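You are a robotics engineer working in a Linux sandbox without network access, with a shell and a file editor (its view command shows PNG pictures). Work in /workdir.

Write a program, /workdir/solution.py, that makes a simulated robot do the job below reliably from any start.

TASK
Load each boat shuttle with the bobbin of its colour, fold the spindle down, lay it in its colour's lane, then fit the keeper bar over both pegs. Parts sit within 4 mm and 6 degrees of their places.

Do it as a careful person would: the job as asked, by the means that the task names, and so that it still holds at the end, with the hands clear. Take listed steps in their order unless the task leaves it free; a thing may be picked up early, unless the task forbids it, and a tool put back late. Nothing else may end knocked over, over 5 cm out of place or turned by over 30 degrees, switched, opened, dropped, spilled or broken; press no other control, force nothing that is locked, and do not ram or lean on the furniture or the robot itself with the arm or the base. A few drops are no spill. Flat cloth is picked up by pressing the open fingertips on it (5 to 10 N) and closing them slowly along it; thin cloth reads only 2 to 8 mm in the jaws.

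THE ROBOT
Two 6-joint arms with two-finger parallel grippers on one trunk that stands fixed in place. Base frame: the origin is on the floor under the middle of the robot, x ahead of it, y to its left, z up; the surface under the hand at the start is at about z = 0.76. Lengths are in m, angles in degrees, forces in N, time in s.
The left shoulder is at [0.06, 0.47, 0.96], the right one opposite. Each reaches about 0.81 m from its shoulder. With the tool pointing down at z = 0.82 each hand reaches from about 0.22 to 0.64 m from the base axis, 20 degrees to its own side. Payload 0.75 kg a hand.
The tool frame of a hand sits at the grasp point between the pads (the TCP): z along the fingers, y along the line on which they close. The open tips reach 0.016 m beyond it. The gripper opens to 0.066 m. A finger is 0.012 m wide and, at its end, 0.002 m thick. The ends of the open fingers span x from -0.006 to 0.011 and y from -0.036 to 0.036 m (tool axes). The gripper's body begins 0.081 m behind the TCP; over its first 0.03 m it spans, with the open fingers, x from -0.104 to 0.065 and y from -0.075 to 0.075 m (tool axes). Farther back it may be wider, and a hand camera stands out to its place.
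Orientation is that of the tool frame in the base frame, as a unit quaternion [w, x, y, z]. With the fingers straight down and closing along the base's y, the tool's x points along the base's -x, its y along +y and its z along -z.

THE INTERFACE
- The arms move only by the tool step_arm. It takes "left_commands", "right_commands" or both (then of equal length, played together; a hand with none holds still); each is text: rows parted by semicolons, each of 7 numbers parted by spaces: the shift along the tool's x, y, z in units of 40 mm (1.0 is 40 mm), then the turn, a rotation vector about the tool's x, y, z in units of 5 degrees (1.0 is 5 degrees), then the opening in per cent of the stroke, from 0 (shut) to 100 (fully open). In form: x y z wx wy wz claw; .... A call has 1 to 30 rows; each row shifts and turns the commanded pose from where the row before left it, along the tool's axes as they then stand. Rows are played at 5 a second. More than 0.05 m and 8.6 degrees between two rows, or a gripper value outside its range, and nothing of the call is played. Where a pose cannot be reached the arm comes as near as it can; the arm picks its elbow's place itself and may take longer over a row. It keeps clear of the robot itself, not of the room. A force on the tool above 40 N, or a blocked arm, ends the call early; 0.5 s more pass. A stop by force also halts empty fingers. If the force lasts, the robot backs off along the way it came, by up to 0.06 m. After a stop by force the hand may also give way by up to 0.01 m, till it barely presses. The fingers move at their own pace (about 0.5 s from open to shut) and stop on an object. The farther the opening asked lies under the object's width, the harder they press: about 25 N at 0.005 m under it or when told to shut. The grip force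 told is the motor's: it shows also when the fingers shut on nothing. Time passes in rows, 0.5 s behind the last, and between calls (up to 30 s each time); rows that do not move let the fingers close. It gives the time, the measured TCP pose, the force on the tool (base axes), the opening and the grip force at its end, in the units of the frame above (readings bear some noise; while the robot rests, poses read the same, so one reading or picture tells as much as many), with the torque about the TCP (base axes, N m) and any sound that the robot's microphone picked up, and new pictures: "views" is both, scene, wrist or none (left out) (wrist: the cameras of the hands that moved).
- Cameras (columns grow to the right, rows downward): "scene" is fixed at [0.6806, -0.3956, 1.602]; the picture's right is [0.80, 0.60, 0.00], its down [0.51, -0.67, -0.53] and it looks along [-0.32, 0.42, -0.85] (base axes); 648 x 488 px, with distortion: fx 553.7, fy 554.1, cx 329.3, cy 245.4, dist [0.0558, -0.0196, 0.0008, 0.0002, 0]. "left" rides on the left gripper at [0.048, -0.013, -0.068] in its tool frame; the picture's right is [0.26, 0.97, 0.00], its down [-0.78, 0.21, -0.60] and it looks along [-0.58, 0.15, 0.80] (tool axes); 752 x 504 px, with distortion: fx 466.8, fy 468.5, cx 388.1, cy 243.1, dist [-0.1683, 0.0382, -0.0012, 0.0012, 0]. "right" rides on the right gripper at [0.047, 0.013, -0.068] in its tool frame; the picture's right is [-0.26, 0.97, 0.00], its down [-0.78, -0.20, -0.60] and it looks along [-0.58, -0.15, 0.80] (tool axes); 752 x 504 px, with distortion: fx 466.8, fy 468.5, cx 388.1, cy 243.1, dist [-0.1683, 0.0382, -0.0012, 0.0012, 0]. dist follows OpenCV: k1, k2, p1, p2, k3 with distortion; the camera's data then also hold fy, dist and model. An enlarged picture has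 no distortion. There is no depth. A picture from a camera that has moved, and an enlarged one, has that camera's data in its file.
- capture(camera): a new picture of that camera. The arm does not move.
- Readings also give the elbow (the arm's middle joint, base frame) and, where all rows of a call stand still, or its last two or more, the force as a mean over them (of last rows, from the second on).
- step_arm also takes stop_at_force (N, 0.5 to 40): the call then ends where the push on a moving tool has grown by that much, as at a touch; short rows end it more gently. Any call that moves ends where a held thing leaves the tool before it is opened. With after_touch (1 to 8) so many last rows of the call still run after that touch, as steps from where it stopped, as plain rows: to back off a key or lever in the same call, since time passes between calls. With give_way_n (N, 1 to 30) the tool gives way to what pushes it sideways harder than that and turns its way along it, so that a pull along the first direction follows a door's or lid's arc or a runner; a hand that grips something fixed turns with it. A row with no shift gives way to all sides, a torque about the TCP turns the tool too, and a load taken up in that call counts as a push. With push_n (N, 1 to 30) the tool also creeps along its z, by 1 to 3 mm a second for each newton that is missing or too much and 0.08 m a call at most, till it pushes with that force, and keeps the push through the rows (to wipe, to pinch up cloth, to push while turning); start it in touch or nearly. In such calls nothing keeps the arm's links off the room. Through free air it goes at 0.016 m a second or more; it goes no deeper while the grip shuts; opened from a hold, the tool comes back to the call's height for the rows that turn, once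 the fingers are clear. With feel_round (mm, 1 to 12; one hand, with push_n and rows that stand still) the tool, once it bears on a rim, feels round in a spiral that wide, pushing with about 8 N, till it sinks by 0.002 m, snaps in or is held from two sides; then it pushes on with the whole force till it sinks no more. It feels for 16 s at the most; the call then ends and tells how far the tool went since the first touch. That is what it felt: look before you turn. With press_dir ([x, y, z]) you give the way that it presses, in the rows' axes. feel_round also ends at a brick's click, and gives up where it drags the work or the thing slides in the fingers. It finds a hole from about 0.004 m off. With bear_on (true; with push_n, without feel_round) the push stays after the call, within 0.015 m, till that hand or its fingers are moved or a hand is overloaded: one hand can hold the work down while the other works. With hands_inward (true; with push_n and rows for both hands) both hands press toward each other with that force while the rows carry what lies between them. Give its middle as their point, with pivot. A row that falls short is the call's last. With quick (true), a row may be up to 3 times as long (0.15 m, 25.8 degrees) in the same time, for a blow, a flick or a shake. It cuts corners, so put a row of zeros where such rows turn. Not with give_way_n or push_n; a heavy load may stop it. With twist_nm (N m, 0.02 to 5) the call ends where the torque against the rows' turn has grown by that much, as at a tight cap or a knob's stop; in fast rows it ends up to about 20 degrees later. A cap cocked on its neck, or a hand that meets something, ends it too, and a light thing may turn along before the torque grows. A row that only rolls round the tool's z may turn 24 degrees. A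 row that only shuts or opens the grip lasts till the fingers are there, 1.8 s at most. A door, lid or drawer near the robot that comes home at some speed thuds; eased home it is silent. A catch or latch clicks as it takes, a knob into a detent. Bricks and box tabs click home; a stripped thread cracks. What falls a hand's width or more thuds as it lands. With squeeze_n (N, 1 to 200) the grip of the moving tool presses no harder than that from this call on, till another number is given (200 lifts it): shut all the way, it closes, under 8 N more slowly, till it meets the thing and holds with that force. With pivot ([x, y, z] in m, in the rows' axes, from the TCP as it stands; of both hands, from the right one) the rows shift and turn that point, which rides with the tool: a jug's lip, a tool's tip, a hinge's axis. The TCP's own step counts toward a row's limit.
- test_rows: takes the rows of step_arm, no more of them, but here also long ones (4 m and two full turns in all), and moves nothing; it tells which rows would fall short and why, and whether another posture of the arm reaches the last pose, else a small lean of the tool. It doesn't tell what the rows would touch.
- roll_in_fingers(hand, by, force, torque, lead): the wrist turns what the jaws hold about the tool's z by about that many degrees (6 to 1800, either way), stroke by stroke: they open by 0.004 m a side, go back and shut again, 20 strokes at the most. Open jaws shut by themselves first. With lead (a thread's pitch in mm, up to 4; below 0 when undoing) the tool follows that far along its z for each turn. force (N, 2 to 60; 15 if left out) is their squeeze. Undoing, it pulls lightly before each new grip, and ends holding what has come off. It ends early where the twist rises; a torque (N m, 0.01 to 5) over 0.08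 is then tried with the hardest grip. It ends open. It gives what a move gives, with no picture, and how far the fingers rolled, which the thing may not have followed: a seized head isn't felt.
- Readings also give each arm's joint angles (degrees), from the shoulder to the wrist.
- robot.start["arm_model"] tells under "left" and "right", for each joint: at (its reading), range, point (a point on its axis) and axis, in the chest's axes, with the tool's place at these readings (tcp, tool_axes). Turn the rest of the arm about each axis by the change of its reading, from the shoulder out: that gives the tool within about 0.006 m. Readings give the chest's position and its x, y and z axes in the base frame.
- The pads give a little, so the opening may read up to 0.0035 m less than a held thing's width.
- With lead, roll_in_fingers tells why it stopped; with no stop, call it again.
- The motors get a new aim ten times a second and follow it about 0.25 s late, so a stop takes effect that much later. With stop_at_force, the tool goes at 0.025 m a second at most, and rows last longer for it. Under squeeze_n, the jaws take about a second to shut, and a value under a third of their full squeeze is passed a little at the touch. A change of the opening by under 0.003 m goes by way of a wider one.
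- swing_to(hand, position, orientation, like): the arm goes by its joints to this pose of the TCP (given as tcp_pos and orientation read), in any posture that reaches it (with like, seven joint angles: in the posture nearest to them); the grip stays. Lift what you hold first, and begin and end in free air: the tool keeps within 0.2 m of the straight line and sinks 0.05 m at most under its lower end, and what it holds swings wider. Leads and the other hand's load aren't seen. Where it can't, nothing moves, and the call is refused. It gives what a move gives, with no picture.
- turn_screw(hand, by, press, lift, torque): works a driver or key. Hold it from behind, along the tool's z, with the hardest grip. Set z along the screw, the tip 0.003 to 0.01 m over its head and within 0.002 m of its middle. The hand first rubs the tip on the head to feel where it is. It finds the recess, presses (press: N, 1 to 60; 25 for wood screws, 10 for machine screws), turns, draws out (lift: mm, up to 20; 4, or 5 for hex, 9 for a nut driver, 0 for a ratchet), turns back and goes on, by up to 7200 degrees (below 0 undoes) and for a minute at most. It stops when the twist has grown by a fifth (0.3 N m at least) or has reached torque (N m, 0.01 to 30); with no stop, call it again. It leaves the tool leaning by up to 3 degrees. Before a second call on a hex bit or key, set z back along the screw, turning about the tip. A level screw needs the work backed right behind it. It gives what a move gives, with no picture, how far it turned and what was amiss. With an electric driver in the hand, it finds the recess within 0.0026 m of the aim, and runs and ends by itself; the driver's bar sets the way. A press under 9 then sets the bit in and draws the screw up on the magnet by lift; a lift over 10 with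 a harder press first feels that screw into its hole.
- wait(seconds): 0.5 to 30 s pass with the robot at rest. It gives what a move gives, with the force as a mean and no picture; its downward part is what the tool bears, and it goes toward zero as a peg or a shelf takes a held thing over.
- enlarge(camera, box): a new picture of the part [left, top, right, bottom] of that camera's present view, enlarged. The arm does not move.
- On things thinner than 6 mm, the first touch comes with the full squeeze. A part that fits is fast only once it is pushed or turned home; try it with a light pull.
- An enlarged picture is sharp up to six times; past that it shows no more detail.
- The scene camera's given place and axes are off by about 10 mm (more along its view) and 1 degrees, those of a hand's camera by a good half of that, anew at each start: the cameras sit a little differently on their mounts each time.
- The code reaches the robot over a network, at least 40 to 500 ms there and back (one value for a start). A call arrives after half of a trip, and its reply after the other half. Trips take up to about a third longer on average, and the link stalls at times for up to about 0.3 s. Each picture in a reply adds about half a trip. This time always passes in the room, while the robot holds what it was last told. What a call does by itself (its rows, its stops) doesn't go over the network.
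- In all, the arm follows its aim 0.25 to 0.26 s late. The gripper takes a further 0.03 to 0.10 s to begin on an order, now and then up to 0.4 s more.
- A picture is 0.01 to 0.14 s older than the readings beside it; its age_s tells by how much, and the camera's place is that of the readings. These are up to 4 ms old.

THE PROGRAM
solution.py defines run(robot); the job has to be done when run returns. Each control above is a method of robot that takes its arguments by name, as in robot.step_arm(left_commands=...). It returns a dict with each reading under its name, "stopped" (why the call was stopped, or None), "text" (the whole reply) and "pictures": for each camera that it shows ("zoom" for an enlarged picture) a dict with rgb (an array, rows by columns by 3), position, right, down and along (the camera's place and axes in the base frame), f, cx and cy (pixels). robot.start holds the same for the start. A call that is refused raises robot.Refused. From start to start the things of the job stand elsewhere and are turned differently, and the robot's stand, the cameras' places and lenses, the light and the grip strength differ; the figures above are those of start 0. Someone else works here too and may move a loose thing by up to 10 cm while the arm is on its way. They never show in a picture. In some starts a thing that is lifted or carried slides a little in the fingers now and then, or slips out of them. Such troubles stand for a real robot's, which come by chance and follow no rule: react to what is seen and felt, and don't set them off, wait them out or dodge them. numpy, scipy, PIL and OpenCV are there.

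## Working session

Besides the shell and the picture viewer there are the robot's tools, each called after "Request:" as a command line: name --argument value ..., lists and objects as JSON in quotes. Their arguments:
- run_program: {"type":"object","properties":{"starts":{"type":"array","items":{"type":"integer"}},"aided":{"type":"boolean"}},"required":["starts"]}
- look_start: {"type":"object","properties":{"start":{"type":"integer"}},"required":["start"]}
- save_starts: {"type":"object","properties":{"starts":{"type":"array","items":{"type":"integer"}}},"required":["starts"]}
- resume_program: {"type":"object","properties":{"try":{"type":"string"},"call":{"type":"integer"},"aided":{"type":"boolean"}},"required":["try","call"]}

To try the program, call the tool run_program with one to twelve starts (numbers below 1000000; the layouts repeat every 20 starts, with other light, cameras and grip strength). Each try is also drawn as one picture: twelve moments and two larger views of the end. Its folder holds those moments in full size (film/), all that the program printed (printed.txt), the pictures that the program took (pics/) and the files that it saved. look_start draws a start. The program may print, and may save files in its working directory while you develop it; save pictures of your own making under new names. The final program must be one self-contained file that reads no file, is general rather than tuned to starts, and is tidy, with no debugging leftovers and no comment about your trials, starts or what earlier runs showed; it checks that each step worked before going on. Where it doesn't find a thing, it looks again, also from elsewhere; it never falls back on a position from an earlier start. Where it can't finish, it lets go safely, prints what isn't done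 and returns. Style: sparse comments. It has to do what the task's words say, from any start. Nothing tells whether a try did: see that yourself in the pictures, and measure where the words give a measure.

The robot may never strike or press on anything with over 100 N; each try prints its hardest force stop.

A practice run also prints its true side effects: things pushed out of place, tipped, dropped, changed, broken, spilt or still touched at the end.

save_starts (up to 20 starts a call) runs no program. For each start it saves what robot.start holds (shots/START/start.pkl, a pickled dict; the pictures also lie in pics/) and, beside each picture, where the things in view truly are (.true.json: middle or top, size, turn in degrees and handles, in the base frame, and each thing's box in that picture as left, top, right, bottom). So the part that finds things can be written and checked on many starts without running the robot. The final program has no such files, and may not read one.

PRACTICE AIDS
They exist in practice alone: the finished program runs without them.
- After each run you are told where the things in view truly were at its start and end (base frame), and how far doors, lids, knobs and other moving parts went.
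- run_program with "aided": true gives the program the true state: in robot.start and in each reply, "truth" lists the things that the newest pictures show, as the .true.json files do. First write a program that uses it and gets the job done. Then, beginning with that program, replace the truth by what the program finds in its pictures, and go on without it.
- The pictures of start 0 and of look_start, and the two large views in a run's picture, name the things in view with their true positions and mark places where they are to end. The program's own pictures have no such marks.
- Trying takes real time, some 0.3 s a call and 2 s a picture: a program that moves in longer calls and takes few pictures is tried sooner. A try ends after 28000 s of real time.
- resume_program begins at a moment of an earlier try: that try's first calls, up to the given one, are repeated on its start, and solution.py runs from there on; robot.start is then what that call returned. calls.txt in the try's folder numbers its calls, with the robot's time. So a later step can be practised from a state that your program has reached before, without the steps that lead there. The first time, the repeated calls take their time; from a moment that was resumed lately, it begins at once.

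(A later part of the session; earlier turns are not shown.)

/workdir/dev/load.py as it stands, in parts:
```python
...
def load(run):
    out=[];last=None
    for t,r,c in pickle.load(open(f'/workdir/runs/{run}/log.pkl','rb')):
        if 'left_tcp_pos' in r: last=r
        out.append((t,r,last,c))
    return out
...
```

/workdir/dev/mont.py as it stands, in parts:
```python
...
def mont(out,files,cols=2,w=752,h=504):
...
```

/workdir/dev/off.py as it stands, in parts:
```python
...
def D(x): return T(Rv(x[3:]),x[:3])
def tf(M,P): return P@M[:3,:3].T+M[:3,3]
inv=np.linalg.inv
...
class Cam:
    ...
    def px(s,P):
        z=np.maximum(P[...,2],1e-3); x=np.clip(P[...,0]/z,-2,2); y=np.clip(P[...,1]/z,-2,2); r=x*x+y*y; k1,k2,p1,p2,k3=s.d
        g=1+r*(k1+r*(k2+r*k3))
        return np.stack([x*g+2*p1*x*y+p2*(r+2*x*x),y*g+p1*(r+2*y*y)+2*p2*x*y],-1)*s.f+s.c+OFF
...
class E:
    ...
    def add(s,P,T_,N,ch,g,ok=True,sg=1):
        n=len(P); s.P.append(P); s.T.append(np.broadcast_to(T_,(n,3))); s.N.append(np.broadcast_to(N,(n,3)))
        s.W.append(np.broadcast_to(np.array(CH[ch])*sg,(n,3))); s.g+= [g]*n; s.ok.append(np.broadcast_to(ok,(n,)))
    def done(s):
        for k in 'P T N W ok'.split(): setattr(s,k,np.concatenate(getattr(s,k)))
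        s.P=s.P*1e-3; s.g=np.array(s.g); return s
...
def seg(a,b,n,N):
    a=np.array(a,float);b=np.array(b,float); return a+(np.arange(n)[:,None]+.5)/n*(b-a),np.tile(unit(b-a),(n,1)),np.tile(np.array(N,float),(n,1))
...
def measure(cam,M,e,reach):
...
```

```bash
cd /workdir && cat dev/off1.py dev/arm2.py dev/fing.py dev/xlib.py dev/load.py dev/mont.py; python3 -c "
import pickle; print({k:round(float(v),2) for k,v in pickle.load(open('dev/geo.pkl','rb')).items()} if isinstance(pickle.load(open('dev/geo.pkl','rb')),dict) else pickle.load(open('dev/geo.pkl','rb'))[0])"; cat shots/0/pics/000_scene.true.json | head -c 2500
```

```text
import sys; sys.path.insert(0,'dev')
from off import *; from load import *; import pickle
def things(run):
    r=load(run)[0][1]; tr=r['truth']; tr=tr['things'] if isinstance(tr,dict) else tr; out=[]
    for t in tr:
        n=t['name']; f=shuttle if 'boat' in n else rack if 'rack' in n else bar if 'keeper' in n else bobbin if 'bobbin' in n else None
        if f: out.append([n,f,n.split()[0],T(Rv([0,0,np.radians(t['yaw'])]),[*t['centre'][:2],.772 if f is bobbin else .76])])
    return out
def classes(rgb):
    h,s,v=cv2.split(cv2.cvtColor(cv2.GaussianBlur(rgb,(0,0),1),cv2.COLOR_RGB2HSV))
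    return {'teal':(abs(h-179)<12)&(s>.25),'purple':(abs(h-310)<18)&(s>.2),'yellow':(abs(h-49)<9)&(s>.48),'wood':(abs(h-38)<11)&(s>.12)&(s<.55)&(v>.3),'dark':v<.2}
def probes(th):
    out=[]
    for n,f,c,M in th:
        if f is rack:
            for i,c in enumerate(['purple','yellow','teal']):
                out+=[(tf(M,np.array([[(i-1)*56+x,y,10] for x in(-12,0,12) for y in np.linspace(-90,90,9)])*1e-3),c)]
            out+=[(tf(M,np.array([[x,y,16] for x in(-105,-82,-28,28,82,105) for y in np.linspace(-100,100,9)])*1e-3),'wood')]
        if f is shuttle:
            out+=[(tf(M,np.array([[s*74+x,y,26] for s in(1,-1) for x in(-4,0,4) for y in(-4,0,4)])*1e-3),c)]
            out+=[(tf(M,np.array([[x,y,26] for x in np.linspace(-60,60,7) for y in(-15,15)])*1e-3),'wood')]
    return out
def coarse(cam,C,th):
    cl={k:cv2.GaussianBlur(v.astype('f4'),(0,0),3) for k,v in classes(cam.rgb).items()}; pr=probes(th); best=(-1,)
    for roll in np.radians(np.arange(-6,6.1,1.5)):
      for dz in(-.012,0,.012):
        C1=C@D([0,0,dz,0,0,roll]); S=np.zeros((141,141))
        for P,c in pr:
            uv=cam.px(tf(inv(C1),P)); im=cv2.copyMakeBorder(cl[c],140,140,140,140,0)
            for u,v in uv.round().astype(int):
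                if -70<u<cam.W+69 and -70<v<cam.H+69: S+=im[v+70:v+211,u+70:u+211]
        i=np.unravel_index(S.argmax(),S.shape)
        if S[i]>best[0]: best=(S[i],C1@D([0,0,0,(i[0]-70)/cam.f[0],-(i[1]-70)/cam.f[0],0]))
    return best[1]
def edges(t,C,g): return t[1](t[2],tf(inv(t[3]),C[:3,3])*1e3,g)
def fitcam(cam,C,th,g,reaches=(14,10,7,5,3,2,2),use=(rack,shuttle)):
    for reach in reaches:
        ms=[]
        for t in th:
            if t[1] not in use: continue
            e=edges(t,C,g); q,n,good,vis=measure(cam,inv(C)@t[3],e,reach); 
            if reach>4: good&=np.abs(e.W).sum(1)>0
            ms.append((tf(t[3],e.P[good]),q[good],n[good]))
        P,q,n=[np.concatenate(k) for k in zip(*ms)]
        for it in range(4):
            res=lambda x:((cam.px(tf(inv(C@D(x)),P))-q)*n).sum(1)
            r=res(np.zeros(6)); J=np.stack([(res(1e-5*k)-r)/1e-5 for k in np.eye(6)],1); w=1/(1+(r/(reach*.25))**2)
            C=C@D(-np.linalg.solve(J.T@(J*w[:,None])+np.eye(6)*1e3,J.T@(w*r)))
    return C,(np.abs(r)<.7).sum(),len(r)
if __name__=='__main__':
    data={}
    for run in sys.argv[1:]:
        th=things(run); L=[]
        for t,k,p,last in pics(run):
            if k!='left' or t not in('cap','back'): continue
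            cam=Cam(p); C,a,b=fitcam(cam,coarse(cam,cam.read,th),th,G); L.append((t,p,last,C))
            print(a,b,end=' | ')
        data[run]=(th,L); print()
    pickle.dump(data,open('dev/fit1.pkl','wb'))
import sys; sys.path.insert(0,'dev')
from arm1 import *
def refine_q(K,last,h='left'):
    q0=np.radians(last[h+'_joint angles'])[J6]; M,J,_,_=K.fk(q0); Rd=T(Rq(last[h+'_orientation']),last[h+'_tcp_pos'])
    e=np.r_[Rd[:3,3]-M[:3,3],rv(Rd[:3,:3]@M[:3,:3].T)]; W=np.r_[[1/.07e-3]*3,[1/np.radians(.05)]*3]
    A=np.vstack([J*W[:,None],np.eye(6)/np.radians(.04)]); return q0+np.linalg.lstsq(A,np.r_[e*W,np.zeros(6)],rcond=None)[0]
def grav(K,q):
    M,J,ax,pt=K.fk(q); tcp=M[:3,3]
    ms=[(1,(pt[1]+pt[2])/2,.8),(2,(pt[2]+pt[4])/2,.8),(4,pt[4],.3),(5,(pt[4]+tcp)/2,.8)]
    return np.array([sum(m*ax[j]@np.cross(c-pt[j],[0,0,-9.8]) for k,c,m in ms if k>=j) for j in range(6)])
if __name__=='__main__':
  for run,(th,L) in data.items():
    K=Kin(load(run)[0][1]['arm_model']['left']); print(run)
    Q=[refine_q(K,l[2]) for l in L]; G=[grav(K,q) for q in Q]; ms=[inv(K.fk(q)[0])@Cam(l[1]).read for q,l in zip(Q,L)]
    A=np.array([np.r_[m[:3,3]*1e3,np.degrees(rv(m[:3,:3]))] for m in ms]); print(' mount',A.mean(0),A.std(0))
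    mount=T(Rv(np.radians(A.mean(0)[3:])),A.mean(0)[:3]*1e-3)
    for name,free in [('off',range(12)),('off+c',range(18)),('off+base',[*range(12),*range(18,24)]),('off+c+base',range(24)),('all',range(30))]:
        free=list(free)
        def res(y,full=False):
            x=np.zeros(30); x[free]=y; out=[]
            for q,g,l in zip(Q,G,L):
                M=D(np.r_[x[18:21]*1e-3,0,0,0])@T(p=[.06,.47,.96])@D(np.r_[0,0,0,np.radians(x[21:24])])@T(p=[-.06,-.47,-.96])@K.fk(q+np.radians(x[:6]+x[12:18]*g+x[24:30]*(q-Q[-1])))[0]
                out.append(err(l[3]@inv(mount@D(np.r_[x[6:9]*1e-3,np.radians(x[9:12])])),M))
            out=np.array(out)
            return out if full else np.r_[(out/[.3,.3,.3,.07,.07,.07]).ravel(),y/5]
        s=least_squares(res,np.zeros(len(free)),loss='soft_l1'); r=res(s.x,True)
        print(' ',name,'rms',1.48*np.median(np.abs(r),0).round(3),'max',np.abs(r).max(0).round(2)); 
        if name in('off','off+c','off+c+base'): print('      ',s.x.round(2))
import sys; sys.path.insert(0,'dev')
from arm2 import *
from mont import mont
NOM={'left':T(Rv(np.radians([-31.14,-23.97,72.43])),[.0476,-.0128,-.0683])}
Mx=np.diag([1,-1,1,1.]); NOM['right']=Mx@NOM['left']@np.diag([-1,1,1,1.])
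def calib(run):
    th,L=data[run]; K=Kin(load(run)[0][1]['arm_model']['left']); Q=[refine_q(K,l[2]) for l in L]
    def res(x):
        return np.r_[np.concatenate([err(l[3]@inv(NOM['left']@D(np.r_[x[6:9]*1e-3,np.radians(x[9:12])])),T(p=x[12:]*1e-3)@K.fk(q+np.radians(x[:6]))[0])/[.15,.15,.15,.035,.035,.035] for q,l in zip(Q,L)]),x/np.r_[[3]*6,[8]*3,[1]*3,[10]*3]]
    x=least_squares(res,np.zeros(15),loss='cauchy').x; print(run,x.round(2)); return NOM['left']@D(np.r_[x[6:9]*1e-3,np.radians(x[9:12])])
F=dict(xa=5,ka=.3,xo=5,ko=.3,t0=1.5,kt=.33,xb=-5,kb=.25,zt=16,y0=0,ya=0,yb=0)
def fedges(w,eye,f):
    e=E()
    for s in(1,-1):
        y=w/2+f['y0']; L=lambda x0,k,t0,kt,d:(x0+k*d,s*(y+t0+kt*d),16-d)
        e.add(*seg(L(f['xo'],f['ko'],f['t0'],f['kt'],2),L(f['xo'],f['ko'],f['t0'],f['kt'],28),14,(1,s,1)),'lum','out',sg=-1)
        inner=s*eye[1]<y-1.5
        e.add(*seg(L(f['xb'],-f['kb'],0,f['yb'],2),L(f['xb'],-f['kb'],0,f['yb'],45),14,(0,-s,0)),'lum','far',inner,sg=-1)
        e.add(*seg(L(f['xa'],f['ka'],0,f['ya'],2),L(f['xa'],f['ka'],0,f['ya'],28),10,(0,-s,0)),'lum','near',s*eye[1]>y+1.5,sg=-1)
        e.add(*seg((f['xb']+1.5,s*y,f['zt']),(f['xa']-1.5,s*y,f['zt']),5,(0,-s,0)),'lum','tip',s*eye[1]<y-8,sg=-1)
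    return e.done()
def draw(cam,M,e):
    im=np.ascontiguousarray((cam.rgb**.6*255).astype('u1')[:,:,::-1])
    for u,v in cam.px(tf(M,e.P[e.ok])): cv2.circle(im,(int(round(u)),int(round(v))),2,(0,0,255),-1)
    return im
if __name__=='__main__':
    S=[]; MT={}
    for run in data:
        MT[run]=calib(run)
        for t,k,p,last in pics(run,'finger'):
            if k=='left': S.append((run,Cam(p),last['left_grip_width']*1e3))
    pickle.dump((S,MT),open('dev/fing.pkl','wb'))
    mont('v/a.png',[draw(c,inv(MT[r]),fedges(w,MT[r][:3,3]*1e3,F)) for r,c,w in [S[i] for i in(0,2,4,6,8,10)]],3,500,335)
import numpy as np, pickle
from scipy.spatial.transform import Rotation as Ro
np.set_printoptions(precision=4,suppress=True,linewidth=200)
def Rq(q): return Ro.from_quat(q,scalar_first=True).as_matrix()
def Rv(v): return Ro.from_rotvec(v).as_matrix()
def rv(R): return Ro.from_matrix(R).as_rotvec()
DOWN=np.diag([-1.,1,-1])
def ori(az,tilt=0,roll=0):
    return Rv([0,0,np.radians(az)])@Rv([0,-np.radians(tilt),0])@DOWN@Rv([0,0,np.radians(roll)])
class X:
    def __init__(s,robot):
        s.r=robot; s.last=robot.start; s.log=[]
        s.cmd={h:(np.array(s.last[h+'_tcp_pos']),Rq(s.last[h+'_orientation'])) for h in('left','right')}
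        s.grip={'left':100,'right':100}
        s.rec('start',robot.start)
    def rec(s,tag,r):
        s.log.append((tag,{k:v for k,v in r.items()},{h:(c[0].copy(),c[1].copy()) for h,c in s.cmd.items()}))
        if 'left_tcp_pos' in r: s.last=r
        return r
    def pose(s,h): return np.array(s.last[h+'_tcp_pos']),Rq(s.last[h+'_orientation'])
    def go(s,h,p,R=None,grip=None,step=0.03,ang=6,hold=2,tag='go',**kw):
        p0,R0=s.cmd[h]; p=np.array(p,float); R=R0 if R is None else R
        if grip is not None: s.grip[h]=grip
        w=rv(R0.T@R); n=int(max(1,np.ceil(np.linalg.norm(p-p0)/step),np.ceil(np.degrees(np.linalg.norm(w))/ang)))
        rows=[]
        for i in range(n):
            Ri=R0@Rv(w*i/n); d=Ri.T@(p-p0)/n
            rows.append(' '.join('%.5f'%x for x in [*(d/.04),*(np.degrees(w/n)/5),s.grip[h]]))
        rows+=['0 0 0 0 0 0 %g'%s.grip[h]]*hold
        s.cmd[h]=(p,R)
        for i in range(0,len(rows),30):
            r=s.rec(tag,s.r.step_arm(**{h+'_commands':';'.join(rows[i:i+30])},views='none',**kw))
        pp,RR=s.pose(h)
        print(tag,h,'t',r['clock'],'cmd',p,'err mm',(pp-p)*1000,'deg',np.degrees(rv(RR@R.T)),'F',r[h+'_contact_force'],'q',r[h+'_joint angles'],'w',r[h+'_grip_width'],r['stopped'])
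        return r
    def cap(s,c,tag='cap'): return s.rec(tag,s.r.capture(camera=c))
    def zoom(s,c,box,tag='zoom'): return s.rec(tag+':'+c+':'+str(list(box)),s.r.enlarge(camera=c,box=list(box)))
    def zoom_at(s,c,pic,P,half,tag='zoom'):
        d=np.array(P)-pic['position']; u=pic['cx']+pic['f']*(d@pic['right'])/(d@pic['along']); v=pic['cy']+pic['f']*(d@pic['down'])/(d@pic['along'])
        H,W=pic['rgb'].shape[:2]; hy=half*H/W
        u=np.clip(u,half,W-half); v=np.clip(v,hy,H-hy)
        return s.zoom(c,[int(u-half),int(v-hy),int(u+half),int(v+hy)],tag)
    def look(s,h,target,az,el,dist,roll=0,grip=100):
        # camera looks at target from azimuth az (direction of view), el below horizontal
        R=ori(az,53.4-el if roll==0 else 126.6-el,roll)
        sg=-1 if h=='left' else 1
        c=np.array([.048,.013*sg,-.068]); a=np.array([-.577,-.153*sg,.802])
        s.go(h,np.array(target)-R@a*dist-R@c,R,grip=grip)
        return s.cap(h)['pictures'][h]
    def save(s): pickle.dump(s.log,open('log.pkl','wb'))
import pickle,numpy as np
def load(run):
    out=[];last=None
    for t,r,c in pickle.load(open(f'/workdir/runs/{run}/log.pkl','rb')):
        if 'left_tcp_pos' in r: last=r
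        out.append((t,r,last,c))
    return out
def pics(run,tag=None):
    return [(t,k,p,last) for t,r,last,c in load(run) for k,p in (r.get('pictures') or {}).items() if tag is None or t==tag]
import sys,cv2,numpy as np,glob,os
def mont(out,files,cols=2,w=752,h=504):
    ims=[]
    for f in files:
        im=cv2.imread(f) if isinstance(f,str) else f
        s=min(w/im.shape[1],h/im.shape[0]); im=cv2.resize(im,None,fx=s,fy=s,interpolation=cv2.INTER_AREA) if abs(s-1)>1e-3 else im
        c=np.zeros((h,w,3),np.uint8); c[:im.shape[0],:im.shape[1]]=im[:h,:w]
        if isinstance(f,str): cv2.putText(c,os.path.basename(f)[:-4],(5,18),0,.6,(0,255,255),2)
        ims.append(c)
    while len(ims)%cols: ims.append(np.zeros((h,w,3),np.uint8))
    cv2.imwrite(out,np.vstack([np.hstack(ims[i:i+cols]) for i in range(0,len(ims),cols)]))
if __name__=='__main__':
    d=sys.argv[2]; cols=int(os.environ.get('C',2)); w=int(os.environ.get('W',752))
    fs=[]
    for a in sys.argv[3:]: fs+=sorted(glob.glob(f'{d}/{a}*.png'))
    mont(sys.argv[1],fs,cols,w,int(w*504/752))
{"time_s": 0.0, "things": [{"name": "shuttle rack", "centre": [0.405, 0.104, 0.789], "size": [0.22, 0.208, 0.059], "yaw": -89.0, "tilt": 0, "foot_top_z": [0.76, 0.819], "box": [300, 162, 462, 304]}, {"name": "purple boat shuttle", "centre": [0.414, 0.349, 0.773], "size": [0.19, 0.036, 0.026], "yaw": -175.0, "tilt": 0, "foot_top_z": [0.76, 0.786], "box": [412, 122, 503, 172]}, {"name": "purple weft bobbin", "centre": [0.468, -0.06, 0.814], "size": [0.021, 0.021, 0.084], "yaw": -90.0, "tilt": 0, "foot_top_z": [0.772, 0.856], "box": [350, 282, 365, 318]}, {"name": "yellow boat shuttle", "centre": [0.419, 0.411, 0.773], "size": [0.19, 0.036, 0.026], "yaw": 179.0, "tilt": 0, "foot_top_z": [0.76, 0.786], "box": [432, 104, 519, 157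]}, {"name": "yellow weft bobbin", "centre": [0.348, -0.06, 0.814], "size": [0.021, 0.021, 0.084], "yaw": -90.0, "tilt": 0, "foot_top_z": [0.772, 0.856], "box": [290, 242, 306, 278]}, {"name": "teal boat shuttle", "centre": [0.423, 0.25, 0.773], "size": [0.19, 0.036, 0.026], "yaw": 179.0, "tilt": 0, "foot_top_z": [0.76, 0.786], "box": [390, 152, 480, 210]}, {"name": "teal weft bobbin", "centre": [0.408, -0.06, 0.814], "size": [0.021, 0.021, 0.084], "yaw": -90.0, "tilt": 0, "foot_top_z": [0.772, 0.856], "box": [320, 261, 334, 298]}, {"name": "keeper bar", "centre": [0.41, -0.236, 0.767], "size": [0.22, 0.02, 0.014], "yaw": -87.0, "tilt": 0, "foot_top_z": [0.76, 0.774], "box": [208, 318, 306, 440]}, {"name": "teal shuttle spindle", "centre": [0.475, 0.25, 0.805], "moves": "turns", "axis": [0.02, 1.0, 0.0], "pivot": [0.475, 0.25, 0.776], "now": 90.0, "shut_open": [0.0, 90.0], "box": [455, 157, 468, 195]}, {"name": "peg board", "centre": [0.408, -0.06, 0.778], "size": [0.044, 0.17, 0.037], "yaw": -90.0, "tilt": 0, "foot_top_z": [0.76, 0.797], "box": [282, 263, 375, 332]}, {"name": "purple shuttle spindle", "centre": [0.466, 0.353, 0.805], "moves": "turns", "axis": [-0.08, 1.0, 0.0], "pivot": [0.466, 0.353, 0.776], "now": 90.0, "shut_open": [0.0, 90.0], "box": [479, 119, 494, 159]}, {"name": "yarn scale tare button", "centre": [0.594, 0.205, 0.781], "handles": [[0.594, 0.205, 0.783]], "moves": "slides", "axis": [0.0, 0.0, -1.0], "now": -0.0, "shut_open": [0.0, 0.002], "box": [499, 235, 509, 244]}, {"name": "yellow shuttle spindle", "centre": [0.471, 0.41, 0.805], "moves": "turns", "axis": [0.01, 1.0, 0.0], "pivot": [0.471, 0.41, 0.776], "now": 90.0, "shut_open": [0.0, 90.0], "box": [495, 102, 511, 143]}, {"name": "yarn scale", "centre": [0.6Traceback (most recent call last):
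  File "<string>", line 2, in <module>
    import pickle; print({k:round(float(v),2) for k,v in pickle.load(open('dev/geo.pkl','rb')).items()} if isinstance(pickle.load(open('dev/geo.pkl','rb')),dict) else pickle.load(open('dev/geo.pkl','rb'))[0])
                                                                                                                      ~~~~~~~~~~~^^^^^^^^^^^^^^^^^^^^^^^^^^
ModuleNotFoundError: No module named 'off'
```

View /workdir/start0/pics/000_scene.png

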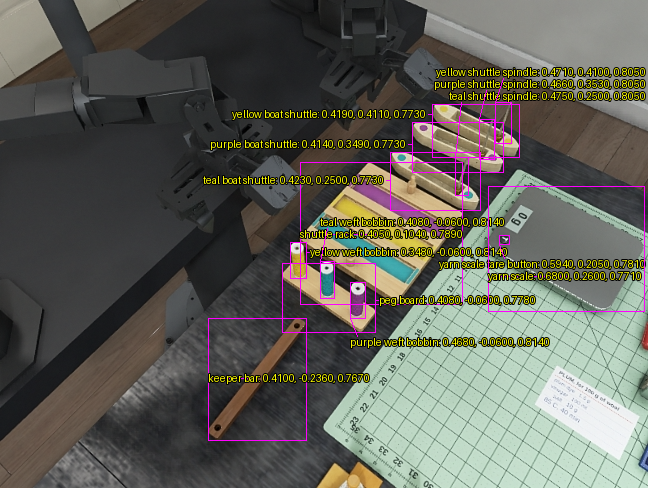

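```bash
cd /workdir && python3 -c "
import sys; sys.path.insert(0,'dev')
import pickle, off
g=pickle.load(open('dev/geo.pkl','rb'))
g=g if isinstance(g,dict) else g[0]
print({k:round(float(v),2) for k,v in g.items()})"; ls runs/002_start0/pics | grep png | tr '\n' ' '; ls runs/003_start5/pics | grep png | tr '\n' ' '; python3 -c "
import json
for t in json.load(open('shots/0/pics/000_scene.true.json'))['things']: print(t['name'],t['centre'],t.get('size'),t.get('yaw'))"
```

```text
{'s_dx': 74.03, 's_dr': 8.12, 's_dz': 26.42, 's_c0': -60.29, 's_c1': 50.21, 's_cw': 13.96, 's_z': 26.0, 's_w': 17.92, 's_w1': 17.54, 's_w2': 15.05, 's_w3': 11.26, 's_w4': 6.02, 's_f': 0.1, 's_hx': -51.98, 's_sr': 1.95, 's_top': 112.0, 'r_z': 16.88, 'r_p': 56.0, 'r_sw': 17.94, 'r_s0': 98.0, 'r_s1': 103.06, 'r_sz': 17.3, 'r_pw': 19.0, 'r_pl': 96.22, 'r_fz': 10.32, 'r_fw': 15.89, 'r_hx': 109.99, 'r_hy': 104.11, 'r_f': -0.21, 'r_px': 97.1, 'r_pr': 7.83, 'r_qr': 3.85, 'r_sh': 39.0, 'r_tz': 59.0, 'b_r': 9.76, 'b_z': 84.0, 'b_tr': 10.33, 'b_yr': 10.08, 'b_fl': 3.98, 'b_h': 2.66, 'b_hz': 83.06, 'k_w': 10.31, 'k_l': 110.18, 'k_z': 13.37, 'k_hx': 96.88, 'k_hr': 4.17, 'k_f': 0.56}
000_left.png 000_right.png 000_scene.png 024_left.png 025_zoom.png 026_zoom.png 029_left.png 030_zoom.png 031_zoom.png 032_zoom.png 033_zoom.png 035_left.png 038_left.png 042_right.png 043_zoom.png 044_zoom.png 046_right.png 047_zoom.png 050_right.png 051_zoom.png 052_scene.png 053_zoom.png 054_zoom.png 000_left.png 000_right.png 000_scene.png 005_left.png 007_left.png 010_left.png 012_left.png 016_left.png 018_left.png 021_left.png 023_left.png 026_left.png 028_left.png 031_left.png 033_left.png 035_left.png 038_left.png 040_left.png 043_left.png 045_left.png 047_left.png 050_left.png 052_left.png 055_left.png 058_left.png 060_left.png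 063_left.png 065_left.png 068_left.png 072_left.png 075_left.png 079_left.png 082_left.png 086_left.png 089_left.png 092_left.png 096_left.png 099_left.png 103_left.png 107_right.png 109_right.png 114_right.png 117_right.png 119_right.png 121_right.png shuttle rack [0.405, 0.104, 0.789] [0.22, 0.208, 0.059] -89.0
purple boat shuttle [0.414, 0.349, 0.773] [0.19, 0.036, 0.026] -175.0
purple weft bobbin [0.468, -0.06, 0.814] [0.021, 0.021, 0.084] -90.0
yellow boat shuttle [0.419, 0.411, 0.773] [0.19, 0.036, 0.026] 179.0
yellow weft bobbin [0.348, -0.06, 0.814] [0.021, 0.021, 0.084] -90.0
teal boat shuttle [0.423, 0.25, 0.773] [0.19, 0.036, 0.026] 179.0
teal weft bobbin [0.408, -0.06, 0.814] [0.021, 0.021, 0.084] -90.0
keeper bar [0.41, -0.236, 0.767] [0.22, 0.02, 0.014] -87.0
teal shuttle spindle [0.475, 0.25, 0.805] None None
peg board [0.408, -0.06, 0.778] [0.044, 0.17, 0.037] -90.0
purple shuttle spindle [0.466, 0.353, 0.805] None None
yarn scale tare button [0.594, 0.205, 0.781] None None
yellow shuttle spindle [0.471, 0.41, 0.805] None None
yarn scale [0.68, 0.26, 0.771] [0.17, 0.22, 0.018] -90.0
```

View /workdir/v/a.png

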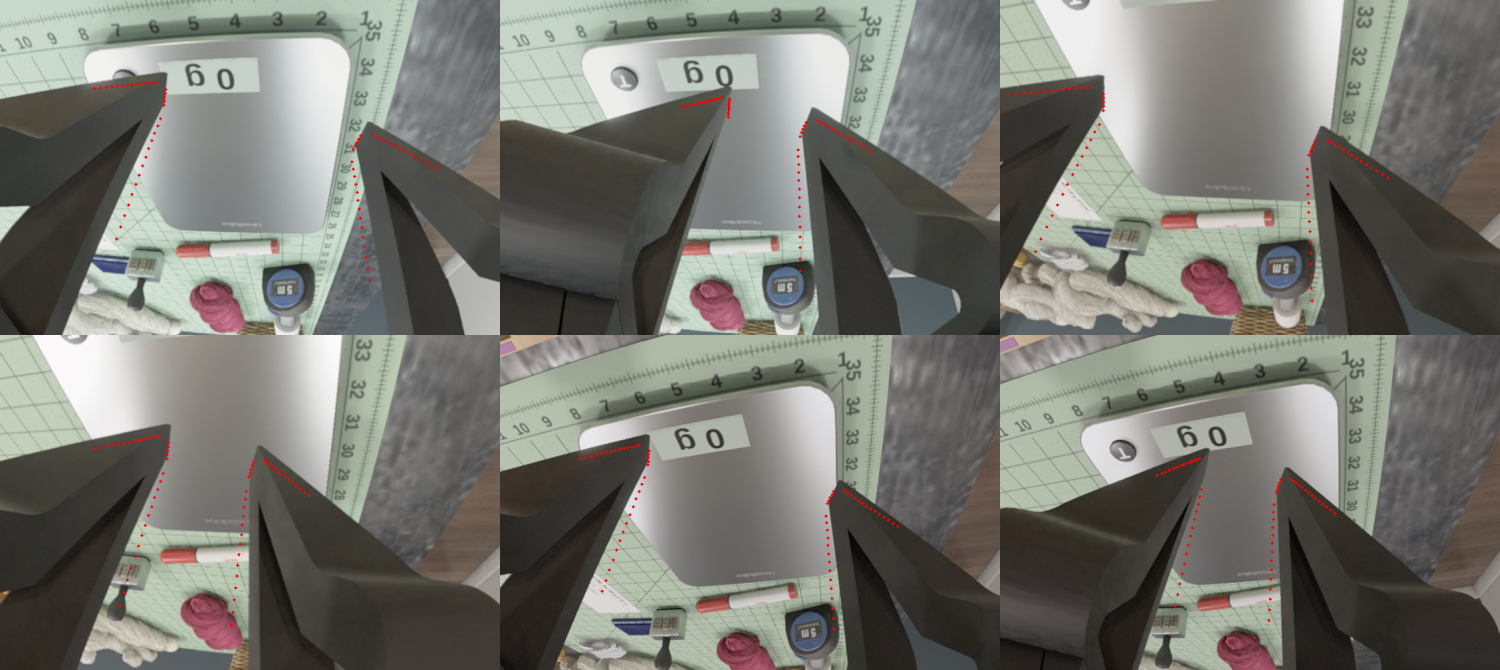

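```bash
cd /workdir && cat > dev/fing2.py <<'EOF'
import sys; sys.path.insert(0,'dev')
from off import *
import pickle
from scipy.optimize import least_squares
from mont import mont
S,MT=pickle.load(open('dev/fing.pkl','rb'))
F=dict(xa=6,ka=.3,xo=6.5,ko=.3,t0=1.5,kt=.33,xb=-5,kb=.3,zt=16,y0=0)
def fedges(w,eye,f,D1=28,D2=45):
    e=E()
    for s in(1,-1):
        y=w/2+f['y0']; L=lambda x0,k,t0,kt,d:(x0+k*d,s*(y+t0+kt*d),16-d)
        e.add(*seg(L(f['xo'],f['ko'],f['t0'],f['kt'],2),L(f['xo'],f['ko'],f['t0'],f['kt'],D1),14,(1,s,1)),'lum','out',sg=-1)
        inner=s*eye[1]<y-1.5
        e.add(*seg(L(f['xb'],-f['kb'],0,0,2),L(f['xb'],-f['kb'],0,0,D2),14,(0,-s,0)),'lum','far',inner,sg=-1)
        e.add(*seg(L(f['xa'],f['ka'],0,0,2),L(f['xa'],f['ka'],0,0,28),10,(0,-s,0)),'lum','near',s*eye[1]>y+1.5,sg=-1)
        e.add(*seg((f['xb']+1.5,s*y,f['zt']),(f['xa']-1.5,s*y,f['zt']),5,(0,-s,0)),'lum','tip',s*eye[1]<y-8,sg=-1)
    return e.done()
def draw(cam,M,e):
    im=np.ascontiguousarray((cam.rgb**.6*255).astype('u1')[:,:,::-1])
    for u,v in cam.px(tf(M,e.P[e.ok])): cv2.circle(im,(int(round(u)),int(round(v))),2,(0,0,255),-1)
    return im
keys=list(F); runs=list(MT)
x=np.r_[[F[k] for k in keys],np.zeros(6*len(runs))]
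def un(x):
    f=dict(zip(keys,x)); d=x[len(keys):].reshape(-1,6)
    return f,{r:MT[r]@D(np.r_[k[:3]*1e-3,np.radians(k[3:])]) for r,k in zip(runs,d)}
x0=x.copy()
for reach in(25,18,12,8,5,4,3):
    f,M=un(x); ms=[measure(c,inv(M[r]),fedges(w,M[r][:3,3]*1e3,f),reach) for r,c,w in S]
    def res(x,full=False):
        f,M=un(x); o=[]
        for (r,c,w),(q,n,good,vis) in zip(S,ms):
            e=fedges(w,MT[r][:3,3]*1e3,f); rr=((c.px(tf(inv(M[r]),e.P))-q)*n).sum(1); o.append((rr[good],e.g[good]))
        if full: return o
        return np.r_[np.concatenate([a for a,b in o])/max(.5,reach/6),(x-x0)[:len(keys)]/np.array([3,.2,3,.2,1,.2,3,.2,1,1]),(x[len(keys):].reshape(-1,6)/[.3,.3,.3,.15,.15,.15]).ravel()]
    x=least_squares(res,x,loss='soft_l1').x
    o=res(x,True); print(reach,[round(float(np.median(np.abs(a))),2) for a,b in o])
print({k:round(v,3) for k,v in un(x)[0].items()}); print(x[len(keys):].reshape(-1,6))
r=np.concatenate([a for a,b in o]); g=np.concatenate([b for a,b in o])
for k in set(g): print(k,(g==k).sum(),np.median(r[g==k]).round(2),np.median(np.abs(r[g==k])).round(2))
f,M=un(x)
print([w for r,c,w in S])
mont('v/a.png',[draw(c,inv(M[r]),fedges(w,M[r][:3,3]*1e3,f)) for r,c,w in [S[i] for i in(0,2,3,4,6,10)]],3,500,335)
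EOF
python3 dev/fing2.py
```

```text
25 [1.83, 1.28, 0.63, 0.38, 0.41, 0.55, 1.16, 0.32, 0.43, 0.53, 0.68, 0.45]
18 [1.18, 1.34, 0.36, 0.56, 0.58, 0.25, 0.8, 0.62, 0.36, 0.35, 0.6, 0.67]
12 [0.67, 0.75, 0.25, 0.48, 0.5, 0.24, 0.58, 0.66, 0.43, 0.24, 0.49, 0.55]
8 [0.49, 0.57, 0.27, 0.53, 0.4, 0.21, 0.48, 0.62, 0.37, 0.17, 0.43, 0.53]
5 [0.27, 0.4, 0.43, 0.36, 0.39, 0.19, 0.33, 0.47, 0.34, 0.17, 0.4, 0.45]
4 [0.32, 0.44, 0.38, 0.39, 0.38, 0.2, 0.31, 0.38, 0.28, 0.17, 0.37, 0.33]
3 [0.23, 0.38, 0.38, 0.26, 0.36, 0.21, 0.28, 0.31, 0.25, 0.17, 0.35, 0.22]
{'xa': np.float64(17.68), 'ka': np.float64(-0.08), 'xo': np.float64(8.075), 'ko': np.float64(0.219), 't0': np.float64(-0.036), 'kt': np.float64(0.402), 'xb': np.float64(-7.479), 'kb': np.float64(0.121), 'zt': np.float64(23.656), 'y0': np.float64(2.368)}
[[ 2.141  0.004  0.145  0.032 -1.459 -0.011]
 [ 0.093  0.098 -0.379 -0.085 -0.031 -0.023]
 [ 0.668  0.106  0.21   0.214 -0.366 -0.42 ]]
near 7 -0.25 0.56
out 335 0.0 0.17
tip 37 -0.36 1.34
far 258 -0.03 0.84
[65.9, 46.199999999999996, 25.9, 6.2, 66.10000000000001, 46.0, 25.9, 6.1000000000000005, 66.0, 46.1, 26.1, 5.8999999999999995]
```

View /workdir/v/a.png

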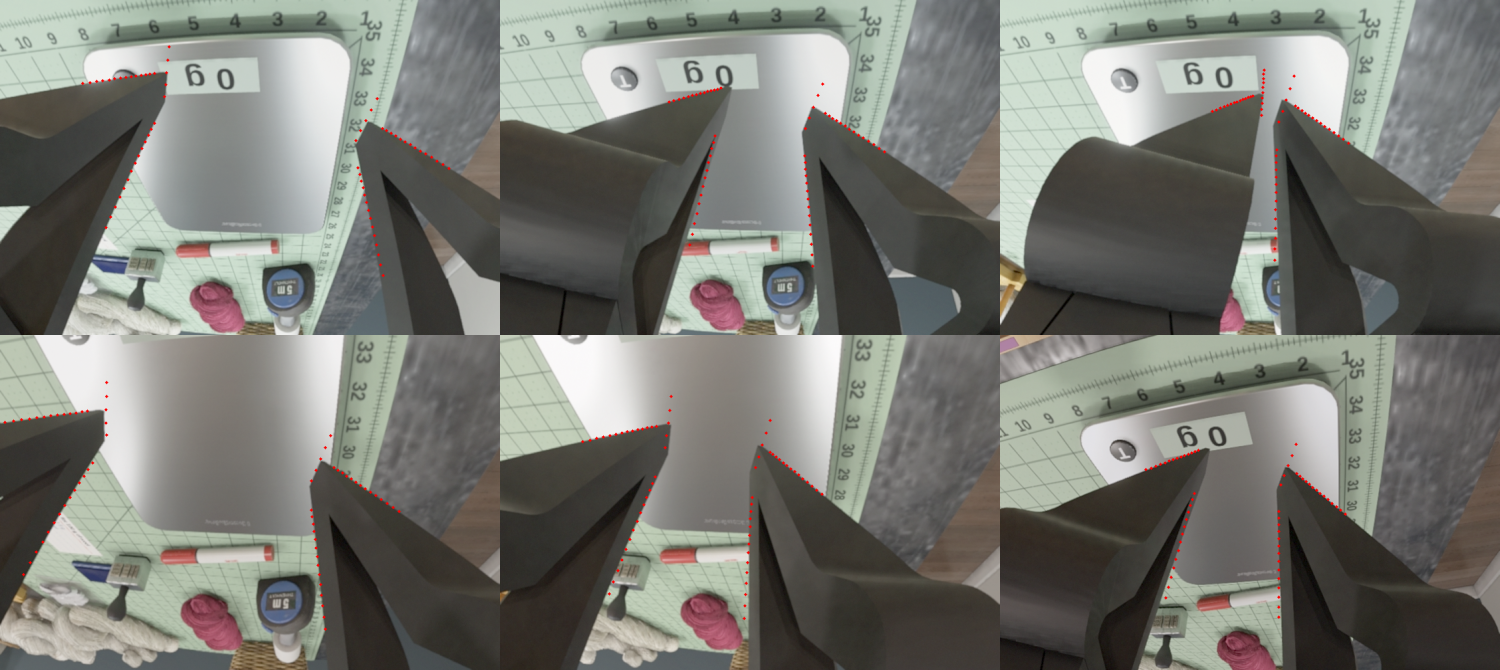

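```bash
cd /workdir
C=3 W=520 python3 dev/mont.py v/a.png runs/002_start0/pics 025 026 030 031 032 033 043 044 047 && C=3 W=520 python3 dev/mont.py v/b.png runs/003_start5/pics 117 119 121 && python3 -c "
import pickle,numpy as np
for i in range(20):
    p=pickle.load(open(f'shots/{i}/start.pkl','rb'))['pictures']['scene']; print(i,np.round(p['position'],2),round(p['f']),end=' | ')
print(); print({k:(v if k!='rgb' else v.shape) for k,v in p.items()})"
```

```text
0 [ 0.68 -0.4   1.6 ] 554 | 1 [ 0.69 -0.56  1.37] 531 | 2 [ 1.05 -0.17  1.46] 603 | 3 [0.48 0.8  1.45] 553 | 4 [ 0.9  -0.3   1.95] 652 | 5 [ 0.85 -0.17  1.55] 604 | 6 [0.84 0.38 1.53] 556 | 7 [0.94 0.3  1.57] 612 | 8 [ 0.71 -0.27  1.63] 583 | 9 [0.82 0.6  1.42] 543 | 10 [0.89 0.65 1.43] 512 | 11 [ 0.4  -0.42  1.55] 581 | 12 [ 0.78 -0.35  1.54] 544 | 13 [ 0.66 -0.42  1.57] 571 | 14 [ 0.63 -0.55  1.43] 533 | 15 [ 0.95 -0.15  1.48] 615 | 16 [ 0.76 -0.4   1.61] 538 | 17 [ 0.44 -0.39  1.61] 571 | 18 [ 0.79 -0.28  1.51] 569 | 19 [ 0.84 -0.47  1.51] 554 | 
{'position': array([ 0.8399, -0.4685,  1.5069]), 'right': array([0.7314, 0.682 , 0.    ]), 'down': array([ 0.5088, -0.5457, -0.6658]), 'along': array([-0.4541,  0.487 , -0.7461]), 'f': 554.5, 'cx': 329.3, 'cy': 245.4, 'fy': 554.9, 'dist': array([ 0.0558, -0.0196,  0.0008,  0.0002,  0.    ]), 'model': 'radial', 'age_s': 0.124, 'rgb': (488, 648, 3)}
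```

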